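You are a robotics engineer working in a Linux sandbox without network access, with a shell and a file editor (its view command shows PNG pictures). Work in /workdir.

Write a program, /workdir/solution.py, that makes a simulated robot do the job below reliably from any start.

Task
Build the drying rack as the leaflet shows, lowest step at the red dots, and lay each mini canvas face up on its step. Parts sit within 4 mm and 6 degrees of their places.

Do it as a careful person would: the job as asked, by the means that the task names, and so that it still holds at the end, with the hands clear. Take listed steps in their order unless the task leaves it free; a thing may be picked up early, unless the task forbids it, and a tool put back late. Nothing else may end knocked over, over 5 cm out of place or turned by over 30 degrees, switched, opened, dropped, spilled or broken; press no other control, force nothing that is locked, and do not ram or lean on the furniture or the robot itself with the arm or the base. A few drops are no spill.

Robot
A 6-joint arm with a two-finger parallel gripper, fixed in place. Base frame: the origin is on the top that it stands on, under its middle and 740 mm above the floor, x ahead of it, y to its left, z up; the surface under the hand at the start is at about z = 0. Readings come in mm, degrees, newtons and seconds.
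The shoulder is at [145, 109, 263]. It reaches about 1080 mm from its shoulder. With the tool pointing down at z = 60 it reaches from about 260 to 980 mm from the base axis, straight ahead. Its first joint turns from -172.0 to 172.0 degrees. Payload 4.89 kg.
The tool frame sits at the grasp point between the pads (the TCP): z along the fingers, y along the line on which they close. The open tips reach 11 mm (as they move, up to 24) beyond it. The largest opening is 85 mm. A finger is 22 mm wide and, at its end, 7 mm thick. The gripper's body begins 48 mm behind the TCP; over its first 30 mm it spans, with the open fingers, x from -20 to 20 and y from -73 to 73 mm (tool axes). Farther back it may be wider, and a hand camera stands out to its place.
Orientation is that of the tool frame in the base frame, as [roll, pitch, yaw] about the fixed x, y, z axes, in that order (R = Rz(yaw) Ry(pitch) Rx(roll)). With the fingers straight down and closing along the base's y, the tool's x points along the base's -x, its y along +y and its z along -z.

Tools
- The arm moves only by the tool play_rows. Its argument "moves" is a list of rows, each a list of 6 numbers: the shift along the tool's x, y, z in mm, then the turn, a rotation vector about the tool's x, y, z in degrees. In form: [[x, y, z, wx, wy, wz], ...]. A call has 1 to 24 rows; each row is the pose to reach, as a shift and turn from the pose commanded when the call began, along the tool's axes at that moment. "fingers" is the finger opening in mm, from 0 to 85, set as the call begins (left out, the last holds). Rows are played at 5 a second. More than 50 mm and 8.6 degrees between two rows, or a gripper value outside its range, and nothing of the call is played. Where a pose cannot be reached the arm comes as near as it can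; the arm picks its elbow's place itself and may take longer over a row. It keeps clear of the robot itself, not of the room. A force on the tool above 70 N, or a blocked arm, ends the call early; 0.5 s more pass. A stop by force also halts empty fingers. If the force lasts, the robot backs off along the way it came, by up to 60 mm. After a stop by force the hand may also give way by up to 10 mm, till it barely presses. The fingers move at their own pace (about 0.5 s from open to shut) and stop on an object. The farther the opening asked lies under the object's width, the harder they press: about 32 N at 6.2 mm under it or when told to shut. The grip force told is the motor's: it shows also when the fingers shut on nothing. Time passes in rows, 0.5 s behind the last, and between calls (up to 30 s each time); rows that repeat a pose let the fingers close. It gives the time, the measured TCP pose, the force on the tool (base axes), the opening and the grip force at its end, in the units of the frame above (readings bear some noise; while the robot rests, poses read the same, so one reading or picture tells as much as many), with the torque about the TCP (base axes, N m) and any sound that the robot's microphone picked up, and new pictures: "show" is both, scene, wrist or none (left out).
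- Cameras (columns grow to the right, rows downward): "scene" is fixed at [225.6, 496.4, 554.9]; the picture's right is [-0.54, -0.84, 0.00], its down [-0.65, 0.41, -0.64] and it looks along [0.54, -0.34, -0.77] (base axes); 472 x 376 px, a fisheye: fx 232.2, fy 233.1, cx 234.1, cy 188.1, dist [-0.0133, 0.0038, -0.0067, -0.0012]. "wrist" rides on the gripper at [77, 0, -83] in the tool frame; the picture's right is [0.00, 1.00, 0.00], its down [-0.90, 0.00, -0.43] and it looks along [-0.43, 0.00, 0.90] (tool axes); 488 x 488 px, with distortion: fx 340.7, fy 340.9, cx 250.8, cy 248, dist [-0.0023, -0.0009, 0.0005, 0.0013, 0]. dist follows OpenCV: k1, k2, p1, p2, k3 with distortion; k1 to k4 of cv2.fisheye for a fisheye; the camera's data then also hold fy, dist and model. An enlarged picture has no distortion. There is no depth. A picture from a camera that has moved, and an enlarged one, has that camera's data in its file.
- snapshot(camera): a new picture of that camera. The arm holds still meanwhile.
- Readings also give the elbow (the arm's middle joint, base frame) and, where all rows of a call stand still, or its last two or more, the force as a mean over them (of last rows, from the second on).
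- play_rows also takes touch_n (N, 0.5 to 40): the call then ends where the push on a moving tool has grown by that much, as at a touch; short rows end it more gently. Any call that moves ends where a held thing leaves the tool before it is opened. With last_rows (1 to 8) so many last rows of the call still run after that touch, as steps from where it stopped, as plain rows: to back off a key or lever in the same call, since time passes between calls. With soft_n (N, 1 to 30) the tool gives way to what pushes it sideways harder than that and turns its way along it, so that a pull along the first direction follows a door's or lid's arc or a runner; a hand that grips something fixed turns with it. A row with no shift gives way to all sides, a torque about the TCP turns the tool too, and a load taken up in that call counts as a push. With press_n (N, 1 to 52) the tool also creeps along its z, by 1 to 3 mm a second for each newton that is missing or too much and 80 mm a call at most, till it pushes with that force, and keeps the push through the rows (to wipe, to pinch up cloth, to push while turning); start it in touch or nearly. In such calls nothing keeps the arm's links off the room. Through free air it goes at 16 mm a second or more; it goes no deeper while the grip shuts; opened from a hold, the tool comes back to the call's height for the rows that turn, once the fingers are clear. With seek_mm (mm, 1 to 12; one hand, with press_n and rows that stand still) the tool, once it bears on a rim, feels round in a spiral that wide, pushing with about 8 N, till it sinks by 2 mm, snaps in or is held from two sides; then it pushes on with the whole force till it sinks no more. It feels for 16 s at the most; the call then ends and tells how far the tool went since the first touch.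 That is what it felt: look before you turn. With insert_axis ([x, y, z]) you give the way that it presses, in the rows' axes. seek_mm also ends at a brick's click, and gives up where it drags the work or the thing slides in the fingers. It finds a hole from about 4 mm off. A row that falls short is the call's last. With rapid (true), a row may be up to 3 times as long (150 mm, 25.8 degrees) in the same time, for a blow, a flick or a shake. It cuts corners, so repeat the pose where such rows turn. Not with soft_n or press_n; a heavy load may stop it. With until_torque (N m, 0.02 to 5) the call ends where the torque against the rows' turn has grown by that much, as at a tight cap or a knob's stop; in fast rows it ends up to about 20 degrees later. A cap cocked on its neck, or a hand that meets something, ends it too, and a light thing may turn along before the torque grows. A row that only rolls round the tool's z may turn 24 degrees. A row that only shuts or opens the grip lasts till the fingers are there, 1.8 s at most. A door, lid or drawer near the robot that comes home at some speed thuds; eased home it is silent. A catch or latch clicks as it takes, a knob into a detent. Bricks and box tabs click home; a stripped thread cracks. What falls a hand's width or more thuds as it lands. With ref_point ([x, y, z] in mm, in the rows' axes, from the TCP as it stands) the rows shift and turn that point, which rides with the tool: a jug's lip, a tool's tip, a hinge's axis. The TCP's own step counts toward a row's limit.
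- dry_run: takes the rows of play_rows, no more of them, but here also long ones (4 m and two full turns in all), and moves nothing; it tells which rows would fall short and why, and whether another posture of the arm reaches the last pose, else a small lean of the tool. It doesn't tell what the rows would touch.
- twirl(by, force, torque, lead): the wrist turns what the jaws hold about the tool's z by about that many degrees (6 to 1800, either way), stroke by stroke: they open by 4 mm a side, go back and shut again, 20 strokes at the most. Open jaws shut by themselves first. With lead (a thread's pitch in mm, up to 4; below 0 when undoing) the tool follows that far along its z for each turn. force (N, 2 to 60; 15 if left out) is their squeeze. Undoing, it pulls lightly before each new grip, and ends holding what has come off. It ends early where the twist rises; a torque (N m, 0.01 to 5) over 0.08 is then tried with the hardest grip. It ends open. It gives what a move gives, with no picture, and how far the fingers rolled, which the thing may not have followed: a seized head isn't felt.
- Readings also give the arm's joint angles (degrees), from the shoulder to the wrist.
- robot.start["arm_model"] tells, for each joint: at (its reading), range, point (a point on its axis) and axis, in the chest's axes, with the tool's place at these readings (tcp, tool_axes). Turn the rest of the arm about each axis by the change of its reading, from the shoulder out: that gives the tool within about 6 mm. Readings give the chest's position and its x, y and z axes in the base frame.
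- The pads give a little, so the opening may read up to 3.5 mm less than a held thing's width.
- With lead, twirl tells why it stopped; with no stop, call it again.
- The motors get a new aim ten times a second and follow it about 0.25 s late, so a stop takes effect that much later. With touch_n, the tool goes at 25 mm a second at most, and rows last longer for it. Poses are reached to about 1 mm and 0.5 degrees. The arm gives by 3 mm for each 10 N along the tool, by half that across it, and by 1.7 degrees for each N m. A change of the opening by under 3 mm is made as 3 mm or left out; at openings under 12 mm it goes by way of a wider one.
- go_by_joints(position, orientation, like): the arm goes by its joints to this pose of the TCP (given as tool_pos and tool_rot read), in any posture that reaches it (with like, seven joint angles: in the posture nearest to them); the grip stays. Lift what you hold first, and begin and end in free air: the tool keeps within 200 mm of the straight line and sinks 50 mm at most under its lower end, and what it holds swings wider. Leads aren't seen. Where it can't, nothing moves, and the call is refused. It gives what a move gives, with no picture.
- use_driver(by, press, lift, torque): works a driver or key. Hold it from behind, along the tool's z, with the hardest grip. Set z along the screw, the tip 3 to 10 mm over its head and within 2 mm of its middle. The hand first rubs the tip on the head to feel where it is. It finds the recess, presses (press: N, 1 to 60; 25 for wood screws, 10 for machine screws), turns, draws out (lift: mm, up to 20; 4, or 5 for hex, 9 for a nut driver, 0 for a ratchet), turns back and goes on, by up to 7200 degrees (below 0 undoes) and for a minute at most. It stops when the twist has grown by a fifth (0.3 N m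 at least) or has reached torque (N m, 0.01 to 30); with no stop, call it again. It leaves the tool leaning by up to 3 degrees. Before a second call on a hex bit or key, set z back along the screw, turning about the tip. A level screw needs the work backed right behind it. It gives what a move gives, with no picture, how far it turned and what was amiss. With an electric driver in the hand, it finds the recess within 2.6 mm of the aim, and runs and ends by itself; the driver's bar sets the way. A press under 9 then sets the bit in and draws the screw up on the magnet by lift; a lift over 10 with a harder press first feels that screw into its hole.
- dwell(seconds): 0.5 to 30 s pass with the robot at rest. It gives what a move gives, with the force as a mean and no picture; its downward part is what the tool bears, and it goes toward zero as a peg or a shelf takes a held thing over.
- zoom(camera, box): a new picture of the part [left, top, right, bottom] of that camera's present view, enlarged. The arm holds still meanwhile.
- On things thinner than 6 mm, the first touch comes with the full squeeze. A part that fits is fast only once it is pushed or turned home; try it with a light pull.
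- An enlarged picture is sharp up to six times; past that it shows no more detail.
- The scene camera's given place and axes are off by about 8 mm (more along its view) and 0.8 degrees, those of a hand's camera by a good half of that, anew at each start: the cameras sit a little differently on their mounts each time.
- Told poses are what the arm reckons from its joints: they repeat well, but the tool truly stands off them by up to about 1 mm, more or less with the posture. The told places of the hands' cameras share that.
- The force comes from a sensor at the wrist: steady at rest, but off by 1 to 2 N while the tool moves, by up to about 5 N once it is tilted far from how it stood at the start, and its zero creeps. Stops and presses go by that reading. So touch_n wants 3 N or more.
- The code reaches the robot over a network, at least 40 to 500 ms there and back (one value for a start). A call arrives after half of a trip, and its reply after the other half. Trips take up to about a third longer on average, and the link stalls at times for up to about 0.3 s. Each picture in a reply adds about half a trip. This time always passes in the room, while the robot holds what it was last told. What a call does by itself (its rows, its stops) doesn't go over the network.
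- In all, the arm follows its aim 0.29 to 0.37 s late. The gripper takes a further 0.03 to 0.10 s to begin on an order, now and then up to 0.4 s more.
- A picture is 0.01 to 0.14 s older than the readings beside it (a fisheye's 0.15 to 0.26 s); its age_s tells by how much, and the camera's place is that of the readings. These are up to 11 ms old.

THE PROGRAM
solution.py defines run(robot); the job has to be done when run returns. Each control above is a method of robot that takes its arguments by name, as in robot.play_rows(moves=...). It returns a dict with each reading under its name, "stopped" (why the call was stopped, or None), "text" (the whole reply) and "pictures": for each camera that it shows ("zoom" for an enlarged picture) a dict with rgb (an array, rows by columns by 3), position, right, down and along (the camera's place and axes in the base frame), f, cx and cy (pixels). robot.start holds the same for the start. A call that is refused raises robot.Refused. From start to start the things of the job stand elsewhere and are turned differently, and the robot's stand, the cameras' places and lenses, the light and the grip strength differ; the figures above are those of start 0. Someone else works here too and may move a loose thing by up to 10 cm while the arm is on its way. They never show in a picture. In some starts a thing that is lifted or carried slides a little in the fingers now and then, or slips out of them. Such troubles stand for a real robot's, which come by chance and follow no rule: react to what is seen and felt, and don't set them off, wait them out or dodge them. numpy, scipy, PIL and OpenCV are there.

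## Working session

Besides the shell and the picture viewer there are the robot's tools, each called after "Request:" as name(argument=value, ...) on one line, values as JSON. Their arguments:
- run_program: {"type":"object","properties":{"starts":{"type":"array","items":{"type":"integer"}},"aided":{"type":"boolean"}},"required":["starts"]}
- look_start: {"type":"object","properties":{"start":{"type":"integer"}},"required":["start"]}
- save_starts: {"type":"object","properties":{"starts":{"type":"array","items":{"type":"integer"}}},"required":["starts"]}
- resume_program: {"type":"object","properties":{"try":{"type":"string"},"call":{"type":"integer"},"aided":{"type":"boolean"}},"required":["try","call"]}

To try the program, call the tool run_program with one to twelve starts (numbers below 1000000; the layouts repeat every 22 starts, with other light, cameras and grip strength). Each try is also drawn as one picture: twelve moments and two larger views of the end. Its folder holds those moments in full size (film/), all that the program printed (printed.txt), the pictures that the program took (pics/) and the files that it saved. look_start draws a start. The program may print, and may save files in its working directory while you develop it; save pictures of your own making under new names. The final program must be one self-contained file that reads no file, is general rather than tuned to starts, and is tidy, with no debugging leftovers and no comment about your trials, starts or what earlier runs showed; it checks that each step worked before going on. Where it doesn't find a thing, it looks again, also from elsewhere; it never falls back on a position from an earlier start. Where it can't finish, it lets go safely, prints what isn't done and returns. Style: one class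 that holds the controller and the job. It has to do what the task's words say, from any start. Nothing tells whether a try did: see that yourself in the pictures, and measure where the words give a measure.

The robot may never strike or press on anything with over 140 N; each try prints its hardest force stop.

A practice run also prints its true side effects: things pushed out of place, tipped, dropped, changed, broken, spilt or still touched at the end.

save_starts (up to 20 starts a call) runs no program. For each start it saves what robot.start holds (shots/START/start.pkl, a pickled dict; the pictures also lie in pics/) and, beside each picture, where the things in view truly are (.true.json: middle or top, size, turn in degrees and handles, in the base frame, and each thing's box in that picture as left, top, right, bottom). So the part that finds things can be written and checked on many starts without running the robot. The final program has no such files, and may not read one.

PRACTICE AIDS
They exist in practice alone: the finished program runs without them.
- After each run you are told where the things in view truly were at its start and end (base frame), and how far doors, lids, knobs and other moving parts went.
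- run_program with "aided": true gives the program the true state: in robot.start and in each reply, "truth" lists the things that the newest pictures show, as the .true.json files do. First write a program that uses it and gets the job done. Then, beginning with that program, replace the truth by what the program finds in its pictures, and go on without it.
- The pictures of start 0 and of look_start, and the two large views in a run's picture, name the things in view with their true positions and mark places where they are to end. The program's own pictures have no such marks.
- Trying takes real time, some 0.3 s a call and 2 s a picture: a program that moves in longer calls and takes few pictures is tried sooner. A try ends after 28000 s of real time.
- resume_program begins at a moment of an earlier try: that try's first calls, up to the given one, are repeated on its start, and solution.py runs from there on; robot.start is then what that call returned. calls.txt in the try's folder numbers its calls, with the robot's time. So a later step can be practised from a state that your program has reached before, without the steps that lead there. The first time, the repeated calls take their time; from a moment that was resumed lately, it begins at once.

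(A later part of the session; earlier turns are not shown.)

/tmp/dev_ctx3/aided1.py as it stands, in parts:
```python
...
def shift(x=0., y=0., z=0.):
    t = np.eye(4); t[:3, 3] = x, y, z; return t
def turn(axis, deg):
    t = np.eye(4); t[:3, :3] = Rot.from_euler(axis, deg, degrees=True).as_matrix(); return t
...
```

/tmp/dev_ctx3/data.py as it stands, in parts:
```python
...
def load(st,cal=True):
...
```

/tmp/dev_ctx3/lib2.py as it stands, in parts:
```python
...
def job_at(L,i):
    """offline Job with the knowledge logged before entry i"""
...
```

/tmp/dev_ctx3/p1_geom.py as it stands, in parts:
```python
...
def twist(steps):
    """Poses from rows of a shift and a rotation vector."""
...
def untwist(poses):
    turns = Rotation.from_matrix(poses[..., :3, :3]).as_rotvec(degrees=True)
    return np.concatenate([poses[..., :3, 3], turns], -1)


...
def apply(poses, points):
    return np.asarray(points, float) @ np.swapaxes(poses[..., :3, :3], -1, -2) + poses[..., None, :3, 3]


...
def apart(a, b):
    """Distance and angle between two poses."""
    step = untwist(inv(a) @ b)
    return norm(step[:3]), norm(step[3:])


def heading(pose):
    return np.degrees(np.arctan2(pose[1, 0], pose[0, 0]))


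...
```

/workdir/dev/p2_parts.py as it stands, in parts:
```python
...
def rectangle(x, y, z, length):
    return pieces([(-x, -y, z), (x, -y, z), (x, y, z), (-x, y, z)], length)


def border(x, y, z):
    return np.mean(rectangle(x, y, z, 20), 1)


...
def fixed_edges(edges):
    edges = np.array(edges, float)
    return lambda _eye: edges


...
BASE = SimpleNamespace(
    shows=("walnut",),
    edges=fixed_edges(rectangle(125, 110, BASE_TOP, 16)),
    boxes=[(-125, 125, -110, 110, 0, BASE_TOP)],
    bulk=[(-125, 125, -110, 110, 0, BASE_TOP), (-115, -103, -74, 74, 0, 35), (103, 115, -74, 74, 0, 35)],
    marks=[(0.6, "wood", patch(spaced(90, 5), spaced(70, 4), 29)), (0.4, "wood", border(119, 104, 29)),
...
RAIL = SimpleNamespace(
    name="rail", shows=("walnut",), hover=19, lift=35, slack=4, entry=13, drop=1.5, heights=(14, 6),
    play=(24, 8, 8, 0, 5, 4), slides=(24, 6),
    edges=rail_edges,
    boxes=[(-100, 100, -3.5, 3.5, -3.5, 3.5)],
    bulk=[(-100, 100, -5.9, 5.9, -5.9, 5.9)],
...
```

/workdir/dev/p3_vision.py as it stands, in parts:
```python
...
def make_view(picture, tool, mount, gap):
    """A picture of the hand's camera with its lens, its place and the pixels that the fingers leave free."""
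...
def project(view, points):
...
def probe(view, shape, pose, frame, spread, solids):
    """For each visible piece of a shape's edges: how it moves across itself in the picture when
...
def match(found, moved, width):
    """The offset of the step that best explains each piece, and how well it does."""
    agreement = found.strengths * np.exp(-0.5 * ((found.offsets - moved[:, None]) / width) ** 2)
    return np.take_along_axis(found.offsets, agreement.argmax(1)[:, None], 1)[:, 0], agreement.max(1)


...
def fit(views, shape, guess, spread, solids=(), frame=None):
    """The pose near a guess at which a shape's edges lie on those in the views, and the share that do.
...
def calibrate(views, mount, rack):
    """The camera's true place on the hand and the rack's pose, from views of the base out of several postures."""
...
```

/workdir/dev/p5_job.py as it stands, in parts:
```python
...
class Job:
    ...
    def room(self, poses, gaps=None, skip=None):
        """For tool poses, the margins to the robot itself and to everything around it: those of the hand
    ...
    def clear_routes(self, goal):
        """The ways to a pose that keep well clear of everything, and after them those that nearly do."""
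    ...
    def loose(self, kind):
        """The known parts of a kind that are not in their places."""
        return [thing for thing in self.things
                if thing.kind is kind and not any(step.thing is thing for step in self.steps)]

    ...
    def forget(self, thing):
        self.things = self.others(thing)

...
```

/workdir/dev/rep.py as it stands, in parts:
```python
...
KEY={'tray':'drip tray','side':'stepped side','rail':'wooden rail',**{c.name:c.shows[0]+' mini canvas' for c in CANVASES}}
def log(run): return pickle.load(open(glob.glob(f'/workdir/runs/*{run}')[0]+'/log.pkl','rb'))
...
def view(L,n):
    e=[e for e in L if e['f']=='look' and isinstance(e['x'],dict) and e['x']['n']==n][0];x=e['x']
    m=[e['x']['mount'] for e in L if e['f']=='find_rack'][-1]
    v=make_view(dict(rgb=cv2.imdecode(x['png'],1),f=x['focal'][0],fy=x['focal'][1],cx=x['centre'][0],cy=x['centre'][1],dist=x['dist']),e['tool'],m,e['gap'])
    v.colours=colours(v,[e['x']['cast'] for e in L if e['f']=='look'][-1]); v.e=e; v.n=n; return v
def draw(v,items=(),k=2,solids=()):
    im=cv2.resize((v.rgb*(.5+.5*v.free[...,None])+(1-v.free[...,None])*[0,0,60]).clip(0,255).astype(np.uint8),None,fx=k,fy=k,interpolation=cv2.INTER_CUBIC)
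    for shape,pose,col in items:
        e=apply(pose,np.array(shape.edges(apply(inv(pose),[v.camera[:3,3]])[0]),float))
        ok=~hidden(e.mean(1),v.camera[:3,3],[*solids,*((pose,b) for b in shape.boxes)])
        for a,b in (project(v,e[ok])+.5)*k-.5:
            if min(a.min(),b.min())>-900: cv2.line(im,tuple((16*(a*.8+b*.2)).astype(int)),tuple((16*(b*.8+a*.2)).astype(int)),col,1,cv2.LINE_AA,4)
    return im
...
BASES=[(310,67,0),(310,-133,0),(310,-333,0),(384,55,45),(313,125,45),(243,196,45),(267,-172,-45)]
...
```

```bash
cd /workdir; cat > /tmp/a.py <<'E'
exec(open('/workdir/dev/lib2.py').read())
L=log('036_start49')
for i,e in enumerate(L[:61]):
    if e['f']=='fit': print(i,e['views'],'q%.2f'%e['q'],untwist(e['guess']),untwist(e['pose']))
r=L[60]['x']; print(untwist(r['rack']))
m0=[e for e in L if e['f']=='look'][0]['x']['mount']; print(untwist(inv(m0)@r['mount']))
ims=[]
for n in range(6,12):
    v=view(L,n); ims.append(cv2.resize(draw(v,[(BASE,r['rack'],(0,255,0))],1),(520,520)))
im=np.vstack([np.hstack(ims[:3]),np.hstack(ims[3:])]); cv2.imwrite('/tmp/a.png',im[...,::-1])
E
python3 /tmp/a.py
```

```text
27 [0, 1, 2, 3, 4, 5] q0.68 [551.4 120.9   0.  -10.1  28.4  38.1] [558.9 117.6   0.  -10.3  28.4  39.1]
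52 [6] q0.74 [390.  54.   0.   0.   0.  45.] [389.1  54.7   3.7   0.   -0.1  44.9]
53 [7] q0.74 [390.  54.   0.   0.   0.  45.] [389.3  55.9   3.8  -0.   -0.1  44.9]
54 [8] q0.78 [390.  54.   0.   0.   0.  45.] [389.2  54.    3.   -0.   -0.1  45. ]
55 [9] q0.72 [390.  54.   0.   0.   0.  45.] [384.5  57.7   5.1   0.2   0.   45. ]
56 [10] q0.66 [390.  54.   0.   0.   0.  45.] [394.6  40.8   5.   -0.2   0.   45. ]
57 [11] q0.74 [390.  54.   0.   0.   0.  45.] [389.4  54.8   1.6   0.   -0.2  44.9]
58 [2] q0.73 [390.  54.   0.   0.   0.  45.] [389.7  56.6   3.8  -0.   -0.   45. ]
59 [3] q0.73 [390.  54.   0.   0.   0.  45.] [389.8  52.1   3.5   0.   -0.   45.1]
[385.4  45.5   5.1  -0.   -0.   43.8]
[-4.7 -5.8 -2.7 -0.1 -0.7  1.1]
```

View /tmp/a.png

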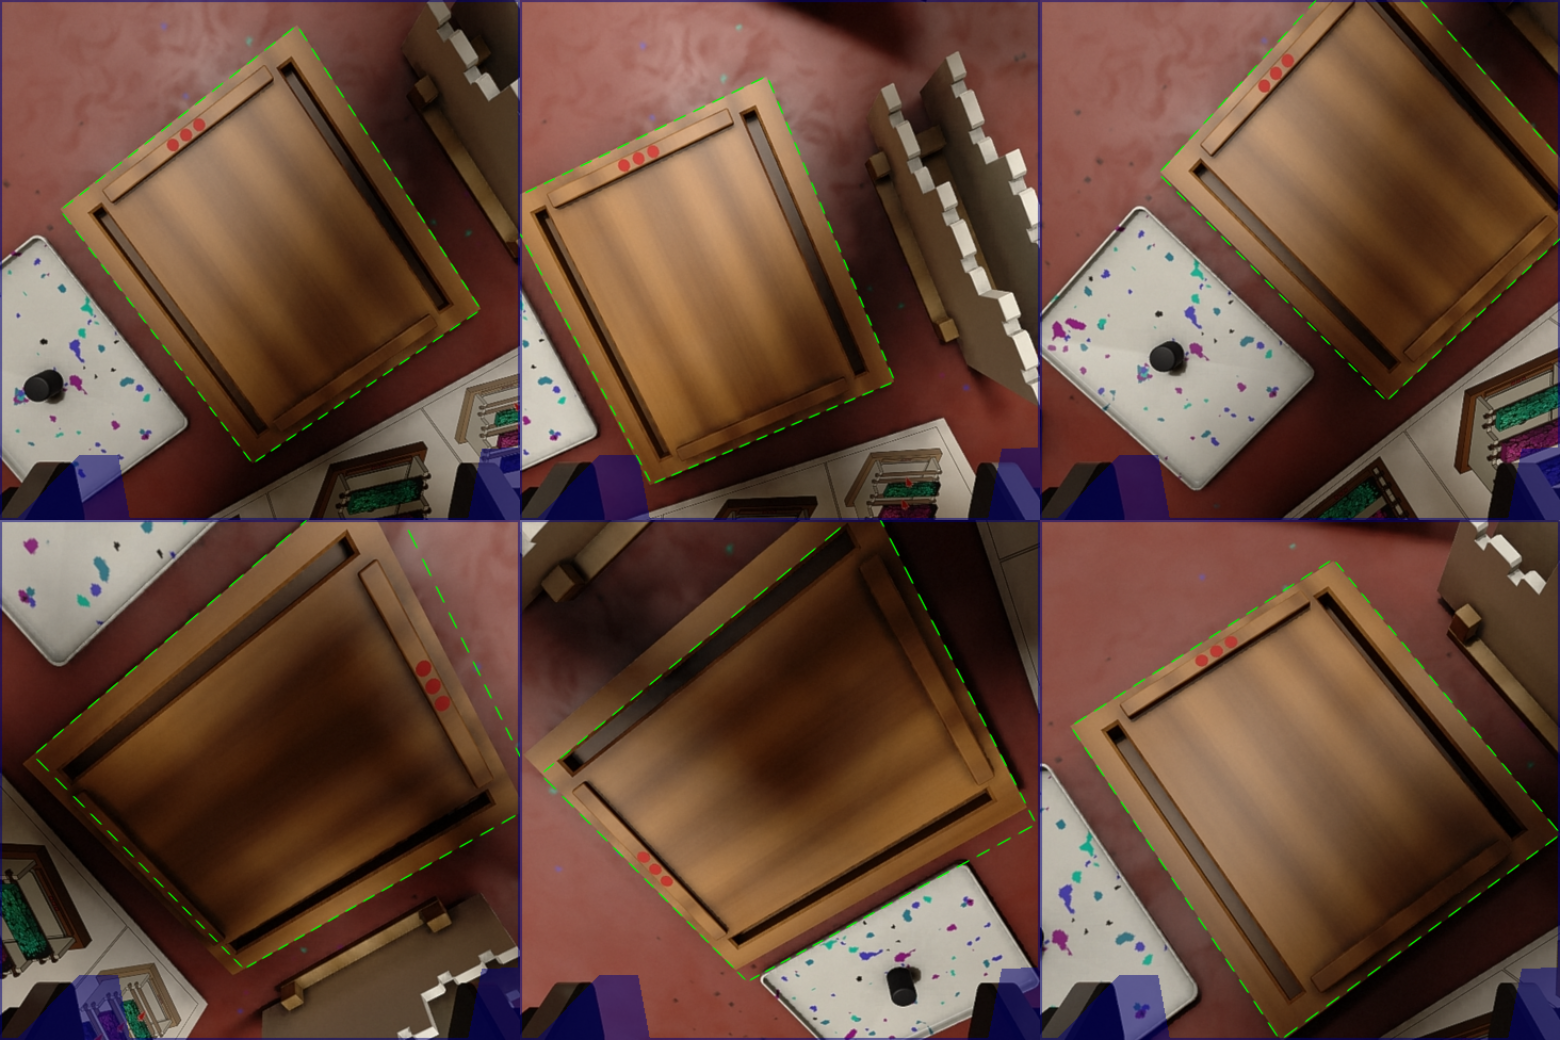

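```bash
cd /workdir; cat > /tmp/a.py <<'E'
exec(open('/workdir/dev/lib2.py').read())
L=log('036_start49')
m0=[e for e in L if e['f']=='look'][0]['x']['mount']
views=[view(L,n) for n in (6,7,8,9,10,11,2,3)]
for v in views: v.camera=v.tool@m0
rack=L[52]['guess']
_ls=least_squares
def least_squares(f,x,**k):
    r=_ls(f,x,**k); print(r.status,r.nfev,'%.1f'%r.cost,r.x); return r
m,p,q=calibrate(views,m0,rack); print(q)
for v in views: v.camera=v.tool@m0
def least_squares(f,x,**k):
    x=_ls(f,x).x; print('lin',x)
    r=_ls(f,x,**k); print(r.status,r.nfev,'%.1f'%r.cost,r.x); return r
m,p,q=calibrate(views,m0,rack); print(q,untwist(p))
print([round(fit([v],BASE,p,(0,)*6)[1],2) for v in views])
E
python3 /tmp/a.py
```

```text
2 21 97.3 [-3.7 -6.5 -6.8 -0.4 -0.6  0.9 -7.4 -2.4  9.  -0.2 -0.1 -1. ]
2 6 18.5 [-4.2 -5.9 -4.5 -0.2 -0.7  1.  -8.5 -2.7  6.9 -0.1 -0.  -1.1]
2 6 14.9 [-4.8 -5.8 -2.5 -0.  -0.7  1.1 -9.3 -2.8  5.  -0.   0.  -1.2]
0.6041759677340048
lin [ -2.4  -8.2 -12.7  -0.9  -0.4   0.7  -4.4  -2.   14.3  -0.2  -0.2  -0.8]
2 13 97.3 [-3.7 -6.5 -6.8 -0.4 -0.6  0.9 -7.4 -2.4  9.  -0.2 -0.1 -1. ]
lin [-3.9 -6.1 -5.8 -0.3 -0.6  1.  -7.9 -2.6  8.2 -0.1 -0.1 -1.1]
3 9 18.5 [-4.2 -5.9 -4.5 -0.2 -0.7  1.  -8.5 -2.7  6.9 -0.1 -0.  -1.1]
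lin [-4.8 -5.8 -2.8 -0.1 -0.7  1.1 -9.2 -2.8  5.3 -0.1  0.  -1.2]
2 4 14.9 [-4.8 -5.8 -2.5 -0.  -0.7  1.1 -9.3 -2.8  5.  -0.   0.  -1.2]
0.6041782701129037 [385.4  45.4   5.   -0.   -0.   43.8]
[np.float64(0.64), np.float64(0.55), np.float64(0.46), np.float64(0.45), np.float64(0.63), np.float64(0.57), np.float64(0.66), np.float64(0.7)]
```

```bash
cd /workdir; cat > /tmp/a.py <<'E'
exec(open('/workdir/dev/lib2.py').read())
L=log('036_start49')
m0=[e for e in L if e['f']=='look'][0]['x']['mount']
ims=[]
for n,i in ((9,55),(10,56)):
    v=view(L,n); v.camera=v.tool@m0; ims.append(cv2.resize(draw(v,[(BASE,L[i]['pose'],(0,255,0)),(BASE,shift(384,55)@turn('z',45),(255,255,0))],1),(700,700)))
cv2.imwrite('/tmp/a.png',np.hstack(ims)[...,::-1])
E
python3 /tmp/a.py
```

```text
(no output)
```

View /tmp/a.png

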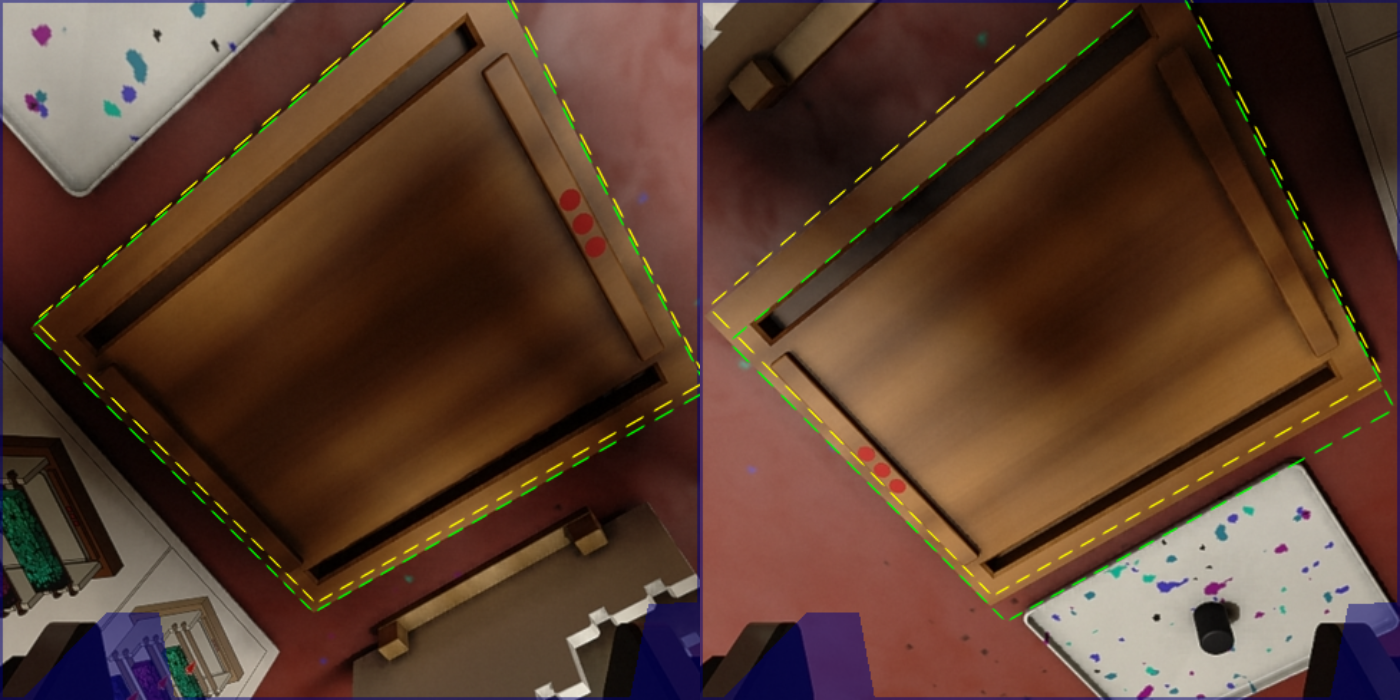

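```bash
cd /workdir; ls runs | tail -50 | tr '\n' ' '; cat > /tmp/cal_data.py <<'E'
exec(open('/workdir/dev/lib2.py').read())
import os
out=[]
for d in sorted(glob.glob('/workdir/runs/0*')):
    if not os.path.exists(d+'/log.pkl') or int(d.split('/')[-1][:3])<15: continue
    try: L=pickle.load(open(d+'/log.pkl','rb'))
    except Exception: continue
    if not isinstance(L,list) or not L or not isinstance(L[0],dict): continue
    k=[i for i,e in enumerate(L) if e.get('f')=='find_rack']
    if not k or k[0]<20: continue
    fits=[e for e in L[:k[0]] if e['f']=='fit' and len(e['views'])==1]
    if len(fits)<6: continue
    looks={e['x']['n']:e for e in L[:k[0]] if e['f']=='look'}
    out.append(dict(run=d.split('/')[-1],looks=[looks[e['views'][0]] for e in fits],guess=fits[0]['guess'],m0=looks[0]['x']['mount'],rack=L[k[0]]['x']['rack'],mount=L[k[0]]['x']['mount']))
seen={};
for o in out: seen[o['run'].split('_')[1]]=o
pickle.dump(list(seen.values()),open('/tmp/cal.pkl','wb')); print(len(out),len(seen))
E
python3 /tmp/cal_data.py
```

```text
026_start10 026_start12 026_start17 027_start12 028_start1 028_start2 028_start4 028_start5 029_start1 029_start2 029_start4 030_start3 030_start6 030_start7 030_start8 031_start7 032_start3 033_start22 033_start23 033_start24 033_start26 033_start27 033_start31 033_start32 033_start33 033_start34 033_start39 034_start34 035_start25 035_start28 035_start29 035_start30 035_start35 035_start36 035_start37 035_start38 035_start40 035_start41 036_start44 036_start45 036_start46 036_start47 036_start48 036_start49 036_start50 036_start51 036_start52 036_start53 036_start54 036_start55 66 51
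```

```bash
cd /workdir; cat > dev/t_cal2.py <<'E'
exec(open('/workdir/dev/lib2.py').read())
np.set_printoptions(precision=2)
D=pickle.load(open('/tmp/cal.pkl','rb'))
def views_of(o):
    vs=[]
    for e in o['looks']:
        x=e['x']; vs.append(make_view(dict(rgb=cv2.imdecode(x['png'],1),f=x['focal'][0],fy=x['focal'][1],cx=x['centre'][0],cy=x['centre'][1],dist=x['dist']),e['tool'],o['m0'],e['gap']))
    return vs
def truth(o):
    b=min(BASES,key=lambda b:norm(o['guess'][:2,3]-b[:2])); T=shift(*b[:2])@turn('z',b[2])
    return min((T,T@turn('z',180)),key=lambda X:apart(X,o['guess'])[1])
E
cat > /tmp/a.py <<'E'
exec(open('/workdir/dev/t_cal2.py').read())
edges=rectangle(125,110,29,16)
for s in (-1,1):
    edges+=[(a+[0,88*s,0],b+[0,88*s,0]) for a,b in rectangle(110.4,7,29,20)]
    edges+=[(a+[109*s,0,0],b+[109*s,0,0]) for a,b in rectangle(6,74,35,20)]
RICH=SimpleNamespace(edges=fixed_edges(edges),boxes=BASE.bulk)
bad=[0,0];n=0; rng=np.random.default_rng(0); Q=[[],[]]
for o in D:
    if o['run']=='036_start49': o['mount']=None
    vs=views_of(o); T=truth(o)
    for v in vs:
        ref=v.camera@inv(v.tool@o['mount'])@T if o['mount'] is not None else fit([v],BASE,T,(7,7,7,.5,.5,2))[0]
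        for g in (o['guess'],T@twist(rng.uniform(-1,1,6)*[9,9,0,0,0,3])):
            n+=1
            for k,sh in enumerate((BASE,RICH)):
                p,q=fit([v],sh,g,(16,16,8,.5,.5,4)); err=norm(project(v,apply(p,border(125,110,29)))-project(v,apply(ref,border(125,110,29))),axis=1).mean()
                Q[k].append(q)
                if err>4: bad[k]+=1; print(o['run'],k,'%.1f q%.2f'%(err,q))
print(n,bad,[np.percentile(q,[0,5,50]) for q in Q])
E
time python3 /tmp/a.py | tail -40
```

```text
016_start15 0 18.6 q0.74
033_start31 0 24.2 q0.65
035_start38 0 22.3 q0.74
036_start49 0 21.9 q0.66
800 [4, 0] [array([0.61, 0.68, 0.77]), array([0.5 , 0.55, 0.65])]
real	2m36.770s
user	5m9.388s
sys	0m1.098s
```

```bash
cd /workdir; cat > /tmp/a.py <<'E'
exec(open('/workdir/dev/t_cal2.py').read())
edges=rectangle(125,110,29,16)
for s in (-1,1):
    edges+=[(a+[0,88*s,0],b+[0,88*s,0]) for a,b in rectangle(110.4,7,29,20)]
    edges+=[(a+[109*s,0,0],b+[109*s,0,0]) for a,b in rectangle(6,74,35,20)]
RICH=SimpleNamespace(edges=fixed_edges(edges),boxes=BASE.bulk); PLAIN=BASE
_fit=fit
def fit(v,s,*a): return _fit(v,RICH,*a)
R=[[],[]]
for o in D:
    T=truth(o); ms=[]
    for k,sh in enumerate((PLAIN,RICH)):
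        BASE=sh; vs=views_of(o); m,p,q=calibrate(vs,o['m0'],o['guess']); ms.append(m)
        qs=[match(f,np.zeros(len(f.slopes)),1.2)[1].mean() for f in (probe(v,sh,p,p,0,()) for v in vs)]
        R[k].append(np.r_[untwist(inv(T)@p)[[0,1,2,5]],q,min(qs),untwist(inv(ms[0])@m)])
for r in R: r=np.array(r); print(r.mean(0),'\n',r.std(0),'\n',r.min(0),'\n',r.max(0))
E
OMP_NUM_THREADS=1 python3 /tmp/a.py | tail -40
```

```text
[ 0.03 -0.06  0.19 -0.03  0.76  0.72 -0.    0.    0.    0.   -0.   -0.  ] 
 [0.42 0.42 0.41 0.09 0.04 0.04 0.   0.   0.   0.   0.   0.  ] 
 [-1.1  -1.36 -0.86 -0.23  0.66  0.61 -0.   -0.   -0.   -0.   -0.   -0.  ] 
 [0.82 0.93 0.99 0.13 0.82 0.8  0.   0.   0.   0.   0.   0.  ]
[ 0.14 -0.07  0.3  -0.04  0.67  0.62  0.03  0.01 -0.19 -0.   -0.    0.  ] 
 [0.43 0.42 0.43 0.09 0.04 0.04 0.12 0.1  0.13 0.01 0.02 0.03] 
 [-1.1  -1.37 -0.79 -0.22  0.57  0.54 -0.22 -0.21 -0.55 -0.04 -0.03 -0.06] 
 [0.92 0.93 1.07 0.11 0.73 0.68 0.32 0.19 0.21 0.02 0.03 0.08]
```

```bash
cd /workdir; cat runs/036_start51/printed.txt | head -20; python3 dev/rep.py 036_start51 470 600 | cut -c1-200
```

```text
Taking up the rail again: the rail does not go down in its place
Taking up the rail again: the rail is not where it was
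Taking up the rail again: the rail does not go down in its place
Taking up the tray again: no tray is to be seen
Taking up the tray again: the tray cannot be gripped
Taking up the side again: the side is not where it was
Taking up the side again: no side is to be seen
Not in place: tray, side, side, rail, rail, rail, rail, rail, rail, green canvas, magenta canvas, violet canvas
470  fit rail [59] q0.46 moved [-4. -0. -0.  0.  0. -0.] [1.4 -0.4 0.0 p0.0 y0.0]
472  play {'touch_n': 5} left [ 0.  -0.1 -0.3] gap 24.4 [0.1, -0.2, 1.0]  
473  play {'fingers': 4.699999999999999} left [-0.1 -0.2  0.2] gap 11.6 [-0.1, 0.1, 1.0]  
477  fit rail [60] q0.67 moved [-0.2 -0.5 -0.  -0.  -0.  -0. ] [0.2 -0.1 0.2 p-0.0 y0.4]
478  fit rail [60] q0.62 moved [-0.2 -0.4 -1.6 -0.   1.1 -0. ] [0.1 -0.1 -1.4 p1.1 y0.4]
484  fit rail [61] q0.60 moved [-0.1 -0.4 -0.1 -0.   0.1 -0.1] [-0.1 -0.1 -0.3 p0.1 y0.2]
485  fit rail [61] q0.59 moved [-0.  -0.4 -0.9 -0.   1.4 -0.1] [-0.1 -0.1 -1.1 p1.4 y0.2]
488  play {'touch_n': 5} left [ 0.5 -0.7  4.5] gap 11.6 [0.4, 0.5, 1.5] stopped in row 14: the force on the tool 
489 SEAT t564 call 287 cpu0  True [ 0.5 -0.7 -0.5]
490  play {'fingers': 25} left [0. 0. 0.] gap 25.6 [0.5, 0.5, 0.9]  
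502  fit rail [62, 63] q0.67 moved [-0.6 -0.1  0.2  0.  -0.  -0.2] [0.2 -0.1 0.2 p-0.0 y-0.2]
503  fit rail [62, 63] q0.67 moved [-0.9 -0.1  0.3  0.  -0.2 -0.2] [-0.0 -0.1 0.3 p-0.3 y-0.2]
504  fit rail [62, 63] q0.67 moved [-4.  0.  0.  0.  0. -0.] [0.3 -0.1 0.2 p-0.0 y-0.2]
506 DO t578 call 296 cpu14 
507 PLAN rail True grip [ 12.    0.  -19.5   0.    0.    0. ] to [ 398.  -133.1  137.     0.     0.    90. ] cpu1
508  play {'fingers': 25} left [0.  0.1 0. ] gap 25.6 [0.5, 1.4, 1.5]  
514  fit rail [64] q0.48 moved [ 0.1 -1.   0.   0.  -0.   0. ] [-0.2 -0.6 0.0 p-0.0 y0.1]
515  fit rail [64] q0.48 moved [-4. -0.  0.  0. -0. -0.] [-0.2 -0.6 0.0 p-0.0 y0.1]
517  play {'touch_n': 5} left [ 0.1 -0.4 -0.3] gap 25.6 [0.3, 0.2, 1.0]  
518  play {'fingers': 4.699999999999999} left [ 0.1 -0.3 -0.2] gap 11.6 [0.2, 0.1, 0.9]  
522  fit rail [65] q0.64 moved [-0.4 -0.5  0.  -0.   0.  -0.1] [-0.4 -0.3 -0.3 p-0.4 y0.1]
523  fit rail [65] q0.60 moved [-0.4 -0.4 -0.9 -0.   0.6 -0. ] [-0.4 -0.3 -1.2 p0.2 y0.2]
529  fit rail [66] q0.25 moved [ 0.8  0.  -0.1  0.  -0.   0.1] [-12.6 0.3 25.5 p0.2 y0.2]
530  fit rail [66] q0.27 moved [14.3  0.2 -0.7  0.   1.6  0.1] [0.8 0.5 24.9 p1.8 y0.2]
531  fit rail [66] q0.25 moved [-2.4 -0.6 15.8  0.  -1.6  0. ] [-37.6 -0.4 38.7 p-81.4 y-0.3]
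532  fit rail [66] q0.32 moved [-7.6 -0.7 12.8  0.1  6.2  0.1] [-32.9 -0.5 36.2 p-53.6 y0.1]
533  fit rail [66] q0.33 moved [-0.7 -0.4  0.8  0.1  0.5  0.1] [-16.3 -0.1 33.6 p-39.3 y0.2]
534  fit rail [66] q0.31 moved [-6.3 -0.3  1.7 -0.  -5.1 -0. ] [-20.2 -0.0 29.1 p-24.9 y0.0]
535  fit rail [66] q0.22 moved [ 8.7 -0.9  4.6  0.  -3.2 -0. ] [-4.9 -0.6 23.1 p17.0 y0.1]
536  fit rail [66] q0.28 moved [-5.3  0.4 -4.7  0.1  8.9 -0.2] [-24.3 0.7 18.3 p49.1 y-0.1]
537  fit rail [66] q0.36 moved [ 3.8 -0.4  6.6  0.   4.5 -0. ] [-12.9 -0.1 16.3 p64.7 y0.2]
538  fit rail [66] q0.40 moved [ 3.9 -0.3 22.4 -0.  -9.8  0. ] [-1.8 -0.0 15.4 p70.4 y0.4]
540 DO t636 call 314 cpu13 Trouble('the rail does not go down in its place')
548  fit rail [67] q0.15 moved [ 1.4  0.4  0.2  0.  -0.1  0.1] [22.1 8.8 30.0 p2.6 y29.2]
549  fit rail [67] q0.16 moved [ 7.4  0.4 -0.5  0.  -1.7  0. ] [27.2 11.8 28.9 p1.0 y29.0]
550  fit rail [67] q0.33 moved [-0.7  0.8  6.3 -0.1 -2.  -0.2] [9.1 0.8 43.5 p-78.0 y3.2]
551  fit rail [67] q0.33 moved [  5.6   0.7 -10.1  -0.    2.   -0. ] [27.7 11.2 40.0 p-55.0 y21.6]
552  fit rail [67] q0.35 moved [  9.9   0.8  -8.5   0.  -10.9   0. ] [31.1 13.5 36.9 p-48.0 y23.3]
553  fit rail [67] q0.20 moved [28.6 -0.4 -9.6  0.  -3.4  0.1] [47.8 21.7 33.1 p-20.6 y27.0]
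554  fit rail [67] q0.17 moved [-6.9  0.7 -3.  -0.   5.9  0. ] [12.8 4.4 25.9 p28.5 y31.6]
555  fit rail [67] q0.18 moved [-19.6   0.8 -12.   -0.1  -6.2   0.2] [-2.7 -4.1 27.4 p36.3 y32.8]
556  fit rail [67] q0.20 moved [ 4.1 -0.3  6.4 -0.1  0.4  0.2] [20.9 8.3 20.2 p62.6 y38.9]
557  fit rail [67] q0.32 moved [-1.8  1.  -8.9 -0.  10.7  0.1] [-2.2 0.5 20.9 p83.9 y-27.5]
559  play {'touch_n': 5} left [  6.9   3.1 126.3] gap 12.0 [0.7, -0.5, 2.8] stopped in row 4: the force on the tool  
560  play {'fingers': 25} left [0.2 0.5 0.9] gap 24.8 [-0.4, -0.1, 4.6]  
563 TRAVEL t660 call 324 cpu19 NoWay('there is no clear way')
572  hunt [68, 69] [array([128.5, 269.1,  14.4]), array([261.3, 103.9,  12.1])]
589  hunt [70, 71, 72, 73] [array([128.1, 268.3,  10.3]), array([144.9, 294.5,   9. ]), array([136.8, 281. ,  10.1]), array([152. , 306.2,  11.7])]
590  fit rail [70, 71, 72, 73] q0.37 moved [ 1.2 -0.6 -1.3 -0.   0.   1. ] [0.9 -1.9 -3.0 p0.0 y1.0]
591  fit rail [70, 71, 72, 73] q0.37 moved [-6.7 -0.6 -1.3 -0.   0.   1. ] [1.0 -1.9 -3.0 p0.0 y1.0]
599  fit rail [70, 71, 72, 73] q0.25 moved [ 1.9 -0.5 -0.5  0.  -0.   1.8] [32.7 -1.0 -3.4 p-0.0 y0.9]
```

```bash
cd /workdir; cat > /tmp/a.py <<'E'
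exec(open('/workdir/dev/lib2.py').read())
L=log('036_start51')
for i in range(518,566):
    e=L[i]
    if e['f'] in('play','look','travel','feel_grip'):
        print(i,e['f'],'t%.1f'%e['t'],e['tool'][:3,3],'z',e['tool'][:3,2],'gap',e['gap'],e['force'],(e['stopped'] or '')[:30],e['x'].get('n') if isinstance(e['x'],dict) else '')
        if e['f']=='look': print('    ',[(t[0][:6],t[1],t[2],t[3]) for t in e['truth'] if t[0] in('oak base','stepped side') or 'rail' in t[0] and t[1][2]>100][:9])
ims=[cv2.resize(draw(view(L,n),[],1),(488,488)) for n in (65,66,67)]
cv2.imwrite('/tmp/a.png',np.hstack(ims)[...,::-1])
E
python3 /tmp/a.py
```

```text
518 play t601.4 [161.5 318.1  33.3] z [-0. -0. -1.] gap 11.6 [0.2, 0.1, 0.9]  3
519 play t603.8 [161.  318.   68.1] z [-0. -0. -1.] gap 11.6 [0.2, 0.6, 0.0]  8
521 look t603.8 [161.  318.   68.1] z [-0. -0. -1.] gap 11.6 [0.2, 0.6, 0.0]  65
     [('steppe', [310.0, -45.0, 77.0], -90.0, 0), ('steppe', [310.0, -221.0, 77.0], -90.0, 0), ('wooden', [366.0, -134.0, 137.0], 90.0, 0), ('wooden', [326.0, -134.0, 107.0], 90.0, 0), ('wooden', [294.0, -133.0, 107.0], 90.0, 0)]
524 feel_grip t603.8 [161.  318.   68.1] z [-0. -0. -1.] gap 11.6 [0.2, 0.6, 0.0]  None
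526 play t636.0 [ 397.8 -145.   192.1] z [-0. -0. -1.] gap 11.6 [0.6, 0.4, 0.6]  95
527 travel t636.0 [ 397.8 -145.   192.1] z [-0. -0. -1.] gap 11.6 [0.6, 0.4, 0.6]  
528 look t636.0 [ 397.8 -145.   192.1] z [-0. -0. -1.] gap 11.6 [0.6, 0.4, 0.6]  66
     [('steppe', [310.0, -45.0, 77.0], -90.0, 0), ('steppe', [310.0, -221.0, 77.0], -90.0, 0), ('wooden', [398.0, -120.0, 147.0], 90.0, 66), ('wooden', [366.0, -134.0, 137.0], 90.0, 0), ('wooden', [326.0, -134.0, 107.0], 90.0, 0), ('wooden', [294.0, -133.0, 107.0], 90.0, 0), ('oak ba', [310.0, -133.0, 18.0], -90.0, 0)]
539 feel_grip t636.0 [ 397.8 -145.   192.1] z [-0. -0. -1.] gap 11.6 [0.6, 0.4, 0.6]  None
542 play t639.6 [ 397.8 -145.1  272.6] z [-0. -0. -1.] gap 11.6 [-0.1, 0.4, -0.1]  6
543 travel t639.6 [ 397.8 -145.1  272.6] z [-0. -0. -1.] gap 11.6 [-0.1, 0.4, -0.1]  
545 play t652.8 [169.5 320.7 156.7] z [ 0.1  0.  -1. ] gap 12.0 [10.9, -7.2, 42.5]  41
546 travel t652.8 [169.5 320.7 156.7] z [ 0.1  0.  -1. ] gap 12.0 [10.9, -7.2, 42.5]  
547 look t652.8 [169.5 320.7 156.7] z [ 0.1  0.  -1. ] gap 12.0 [10.9, -7.2, 42.5]  67
     [('steppe', [251.0, 70.0, 77.0], -45.0, 4), ('steppe', [376.0, -55.0, 77.0], -45.0, 3), ('wooden', [179.0, 329.0, 107.0], 36.0, 94), ('wooden', [350.0, 50.0, 137.0], 135.0, 45), ('wooden', [323.0, 21.0, 107.0], 135.0, 0), ('wooden', [301.0, -2.0, 107.0], 135.0, 0), ('oak ba', [316.0, 6.0, 18.0], -45.0, 0)]
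558 feel_grip t652.8 [169.5 320.7 156.7] z [ 0.1  0.  -1. ] gap 12.0 [10.9, -7.2, 42.5]  None
559 play t655.8 [168.3 321.5 156.8] z [ 0.1  0.  -1. ] gap 12.0 [0.7, -0.5, 2.8] stopped in row 4: the force on 82
560 play t657.4 [168.5 322.  157.7] z [ 0.1  0.  -1. ] gap 24.8 [-0.4, -0.1, 4.6]  3
561 play t659.6 [165.6 322.7 200.2] z [ 0.1  0.  -1. ] gap 24.8 [-0.3, 0.2, 0.4]  7
563 travel t659.6 [165.6 322.7 200.2] z [ 0.1  0.  -1. ] gap 24.8 [-0.3, 0.2, 0.4]  
565 play t704.7 [219.5 322.8 389.8] z [-0.3 -0.1 -1. ] gap 24.8 [0.3, 0.6, 0.1]  63
```

View /tmp/a.png

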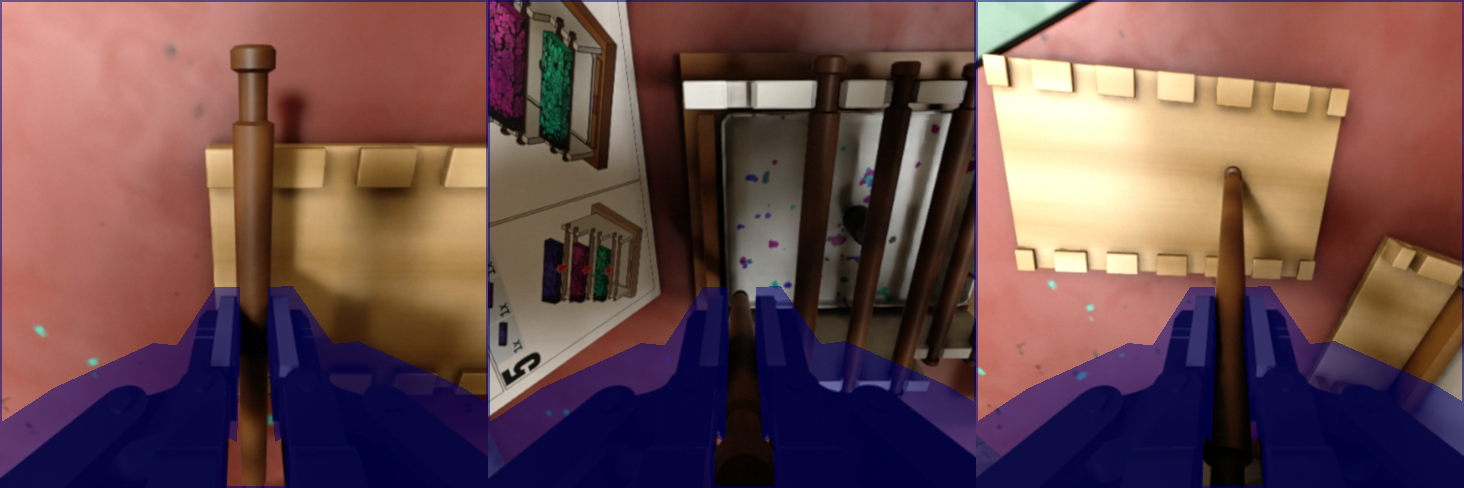

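```bash
cd /workdir; sed -n 305,318p runs/036_start51/calls.txt | cut -c1-200; cat > /tmp/a.py <<'E'
exec(open('/workdir/dev/lib2.py').read())
L=log('036_start51')
j=job_at(L,524); 
rail=min(j.loose(RAIL),key=lambda t:apart(t.pose,j.tool)[0]); j.forget(rail)
j.held=SimpleNamespace(kind=RAIL,grip=L[524]['x']['grip'],gaps=(25,11.7))
goal=L[526]['x']['goal']
print([ (e['f'],e['x']) for e in L[525:526]])
p=next(j.clear_routes(goal)); print(len(p))
r=j.room(p)
for q,a,b in list(zip(p,*r))[::4]: print(q[:3,3],'%.0f'%heading(q),q[:3,2],'%.0f %.0f'%(a,b))
E
python3 /tmp/a.py
```

```text
305 599.8 s play_rows
306 601.4 s play_rows
307 603.8 s play_rows
308 603.8 s snapshot
309 613.8 s dry_run
310 619.3 s play_rows
311 624.9 s play_rows
312 630.5 s play_rows
313 636.0 s play_rows
314 636.1 s snapshot
315 637.6 s dry_run
316 639.6 s play_rows
317 641.0 s dry_run
318 647.4 s play_rows
[('reachable', True)]
97
[161.  318.   79.2] 66 [-0. -0. -1.] 49 37
[161.  318.  129.1] 66 [-0. -0. -1.] 49 37
[161.  318.  178.9] 66 [-0. -0. -1.] 40 37
[167.4 317.2 190. ] 69 [-0. -0. -1.] 31 37
[195.9 311.8 190.1] 79 [ 0. -0. -1.] 39 38
[227.5 302.7 190.2] 90 [ 0. -0. -1.] 48 46
[258.6 290.5 190.3] 102 [ 0. -0. -1.] 57 60
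[288.8 275.  190.3] 113 [ 0. -0. -1.] 66 80
[317.8 256.4 190.4] 125 [ 0. -0. -1.] 75 107
[345.3 234.8 190.5] 136 [ 0. -0. -1.] 84 139
[371.  210.2 190.6] 148 [ 0. -0. -1.] 92 167
[394.6 182.8 190.7] 159 [ 0. -0. -1.] 99 167
[415.7 152.8 190.8] 171 [ 0.  0. -1.] 106 164
[434.1 120.5 190.8] -178 [ 0.  0. -1.] 112 144
[449.1  86.  191.2] -166 [ 0.  0. -1.] 117 98
[457.6  48.5 194.5] -155 [-0. -0. -1.] 120 54
[463.3   8.1 197.8] -145 [-0. -0. -1.] 123 40
[470.9 -31.1 196.3] -133 [-0. -0. -1.] 126 43
[475.6 -68.9 193.2] -120 [-0. -0. -1.] 129 54
[ 474.6 -107.5  191.4] -108 [-0.  0. -1.] 130 48
[ 468.2 -148.1  191.4] -97 [-0.  0. -1.] 130 46
[ 462.4 -172.3  191.5] -90 [-0.  0. -1.] 129 49
[ 439.7 -162.6  191.5] -90 [-0.  0. -1.] 129 35
[ 405.6 -148.   191.5] -90 [-0.  0. -1.] 131 31
[ 398.  -144.7  191.5] -90 [-0.  0. -1.] 126 28
```

```bash
cd /workdir; cat dev/slips.py; cat > /tmp/a.py <<'E'
exec(open('/workdir/dev/lib2.py').read())
for d in sorted(glob.glob('/workdir/runs/03[356]*')):
    L=log(d.split('/')[-1]); out=[]
    for i,e in enumerate(L):
        if e['f']=='feel_grip' and isinstance(e['x'],dict):
            k=e['x']['kind']; T=[t for t in e['truth'] if t[0]==KEY[k]]
            if not T: continue
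            t=min(T,key=lambda t:norm(e['tool'][:3,3]-t[1]))
            want=np.degrees(np.arccos(abs((e['tool']@e['x']['grip'])[2,2]))) if k!='rail' else np.degrees(np.arcsin(abs((e['tool']@e['x']['grip'])[2,0])))
            if t[3]>6: out.append('%d %s tilt %d seen %.0f'%(i,k[:5],t[3],want))
    if out: print(d[-11:],' | '.join(out[:8]))
E
python3 /tmp/a.py
```

```text
exec(open('/workdir/dev/lib2.py').read())
for d in sorted(glob.glob(f'/workdir/runs/{sys.argv[1]}*')):
    L=log(d.split('/')[-1])
    for i,e in enumerate(L):
        if e['f']=='plan' and e['x']['r']: P=e
        if e['f']=='play' and e['err'] and 'slipped' in e['err']:
            k=P['x']['kind']; n=next((x for x in L[i:] if x['f']=='inspect'),None)
            print(d[-11:],i,k,'from',P['x']['pose'][:3,3],'grip',(P['x']['r'][0][:3,3]),'lean %.0f'%np.degrees(np.arccos(-P['x']['r'][0][2,2])),'at',e['tool'][:3,3],'to',e['x']['goal'][:3,3],[t[1:4] for t in (n or e)['truth'] if t[0]==KEY[k]][:2])
033_start22 298 rail tilt 25 seen 0 | 341 rail tilt 18 seen 0 | 348 rail tilt 17 seen 0 | 391 rail tilt 10 seen 0
033_start23 373 rail tilt 19 seen 0 | 416 rail tilt 9 seen 0
033_start24 299 rail tilt 18 seen 0 | 342 rail tilt 18 seen 0
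033_start26 298 rail tilt 25 seen 0 | 341 rail tilt 18 seen 0 | 384 rail tilt 10 seen 0
033_start27 299 rail tilt 10 seen 0
033_start31 299 rail tilt 18 seen 0 | 342 rail tilt 19 seen 0
033_start32 329 rail tilt 18 seen 0 | 372 rail tilt 18 seen 0
033_start33 299 rail tilt 18 seen 0 | 342 rail tilt 18 seen 0 | 454 rail tilt 66 seen 2 | 461 rail tilt 65 seen 0
033_start34 299 rail tilt 25 seen 0 | 342 rail tilt 18 seen 0 | 385 rail tilt 10 seen 0
033_start39 319 rail tilt 18 seen 0 | 362 rail tilt 10 seen 0
035_start25 306 rail tilt 18 seen 0 | 351 rail tilt 10 seen 0
035_start28 306 rail tilt 18 seen 0 | 351 rail tilt 10 seen 0
035_start29 306 rail tilt 18 seen 0 | 351 rail tilt 11 seen 0 | 449 rail tilt 19 seen 14
035_start30 306 rail tilt 18 seen 0 | 351 rail tilt 18 seen 0
035_start35 305 rail tilt 25 seen 0 | 350 rail tilt 19 seen 0 | 395 rail tilt 10 seen 0
035_start36 355 rail tilt 25 seen 0 | 400 rail tilt 18 seen 0 | 445 rail tilt 10 seen 0
035_start37 306 rail tilt 18 seen 0 | 351 rail tilt 17 seen 0
035_start38 305 rail tilt 25 seen 0 | 312 rail tilt 25 seen 1 | 319 rail tilt 25 seen 0 | 364 rail tilt 19 seen 0 | 409 rail tilt 9 seen 0
035_start41 306 rail tilt 25 seen 0 | 313 rail tilt 23 seen 1 | 358 rail tilt 18 seen 0 | 403 rail tilt 10 seen 0
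036_start44 305 rail tilt 25 seen 0 | 350 rail tilt 19 seen 0 | 395 rail tilt 10 seen 0
036_start45 306 rail tilt 18 seen 0 | 351 rail tilt 10 seen 0
036_start46 335 rail tilt 18 seen 0 | 380 rail tilt 18 seen 0
036_start47 306 rail tilt 18 seen 0 | 351 rail tilt 10 seen 0 | 534 rail tilt 157 seen 2 | 541 rail tilt 157 seen 0
036_start48 305 rail tilt 25 seen 0 | 350 rail tilt 18 seen 0 | 395 rail tilt 10 seen 0
036_start50 355 rail tilt 18 seen 0 | 400 rail tilt 10 seen 0
036_start51 306 rail tilt 18 seen 0 | 351 rail tilt 10 seen 0 | 539 rail tilt 66 seen 0 | 558 rail tilt 94 seen 3 | 806 rail tilt 45 seen 0 | 813 rail tilt 27 seen 0 | 820 rail tilt 32 seen 2 | 827 rail tilt 33 seen 2
036_start52 306 rail tilt 18 seen 0 | 351 rail tilt 18 seen 0
036_start53 306 rail tilt 18 seen 0 | 351 rail tilt 18 seen 0
036_start54 410 side tilt 58 seen 58 | 425 side tilt 22 seen 22 | 478 rail tilt 18 seen 0 | 531 rail tilt 23 seen 1 | 550 rail tilt 21 seen 0 | 635 rail tilt 18 seen 0
036_start55 306 rail tilt 18 seen 0 | 351 rail tilt 18 seen 0
```

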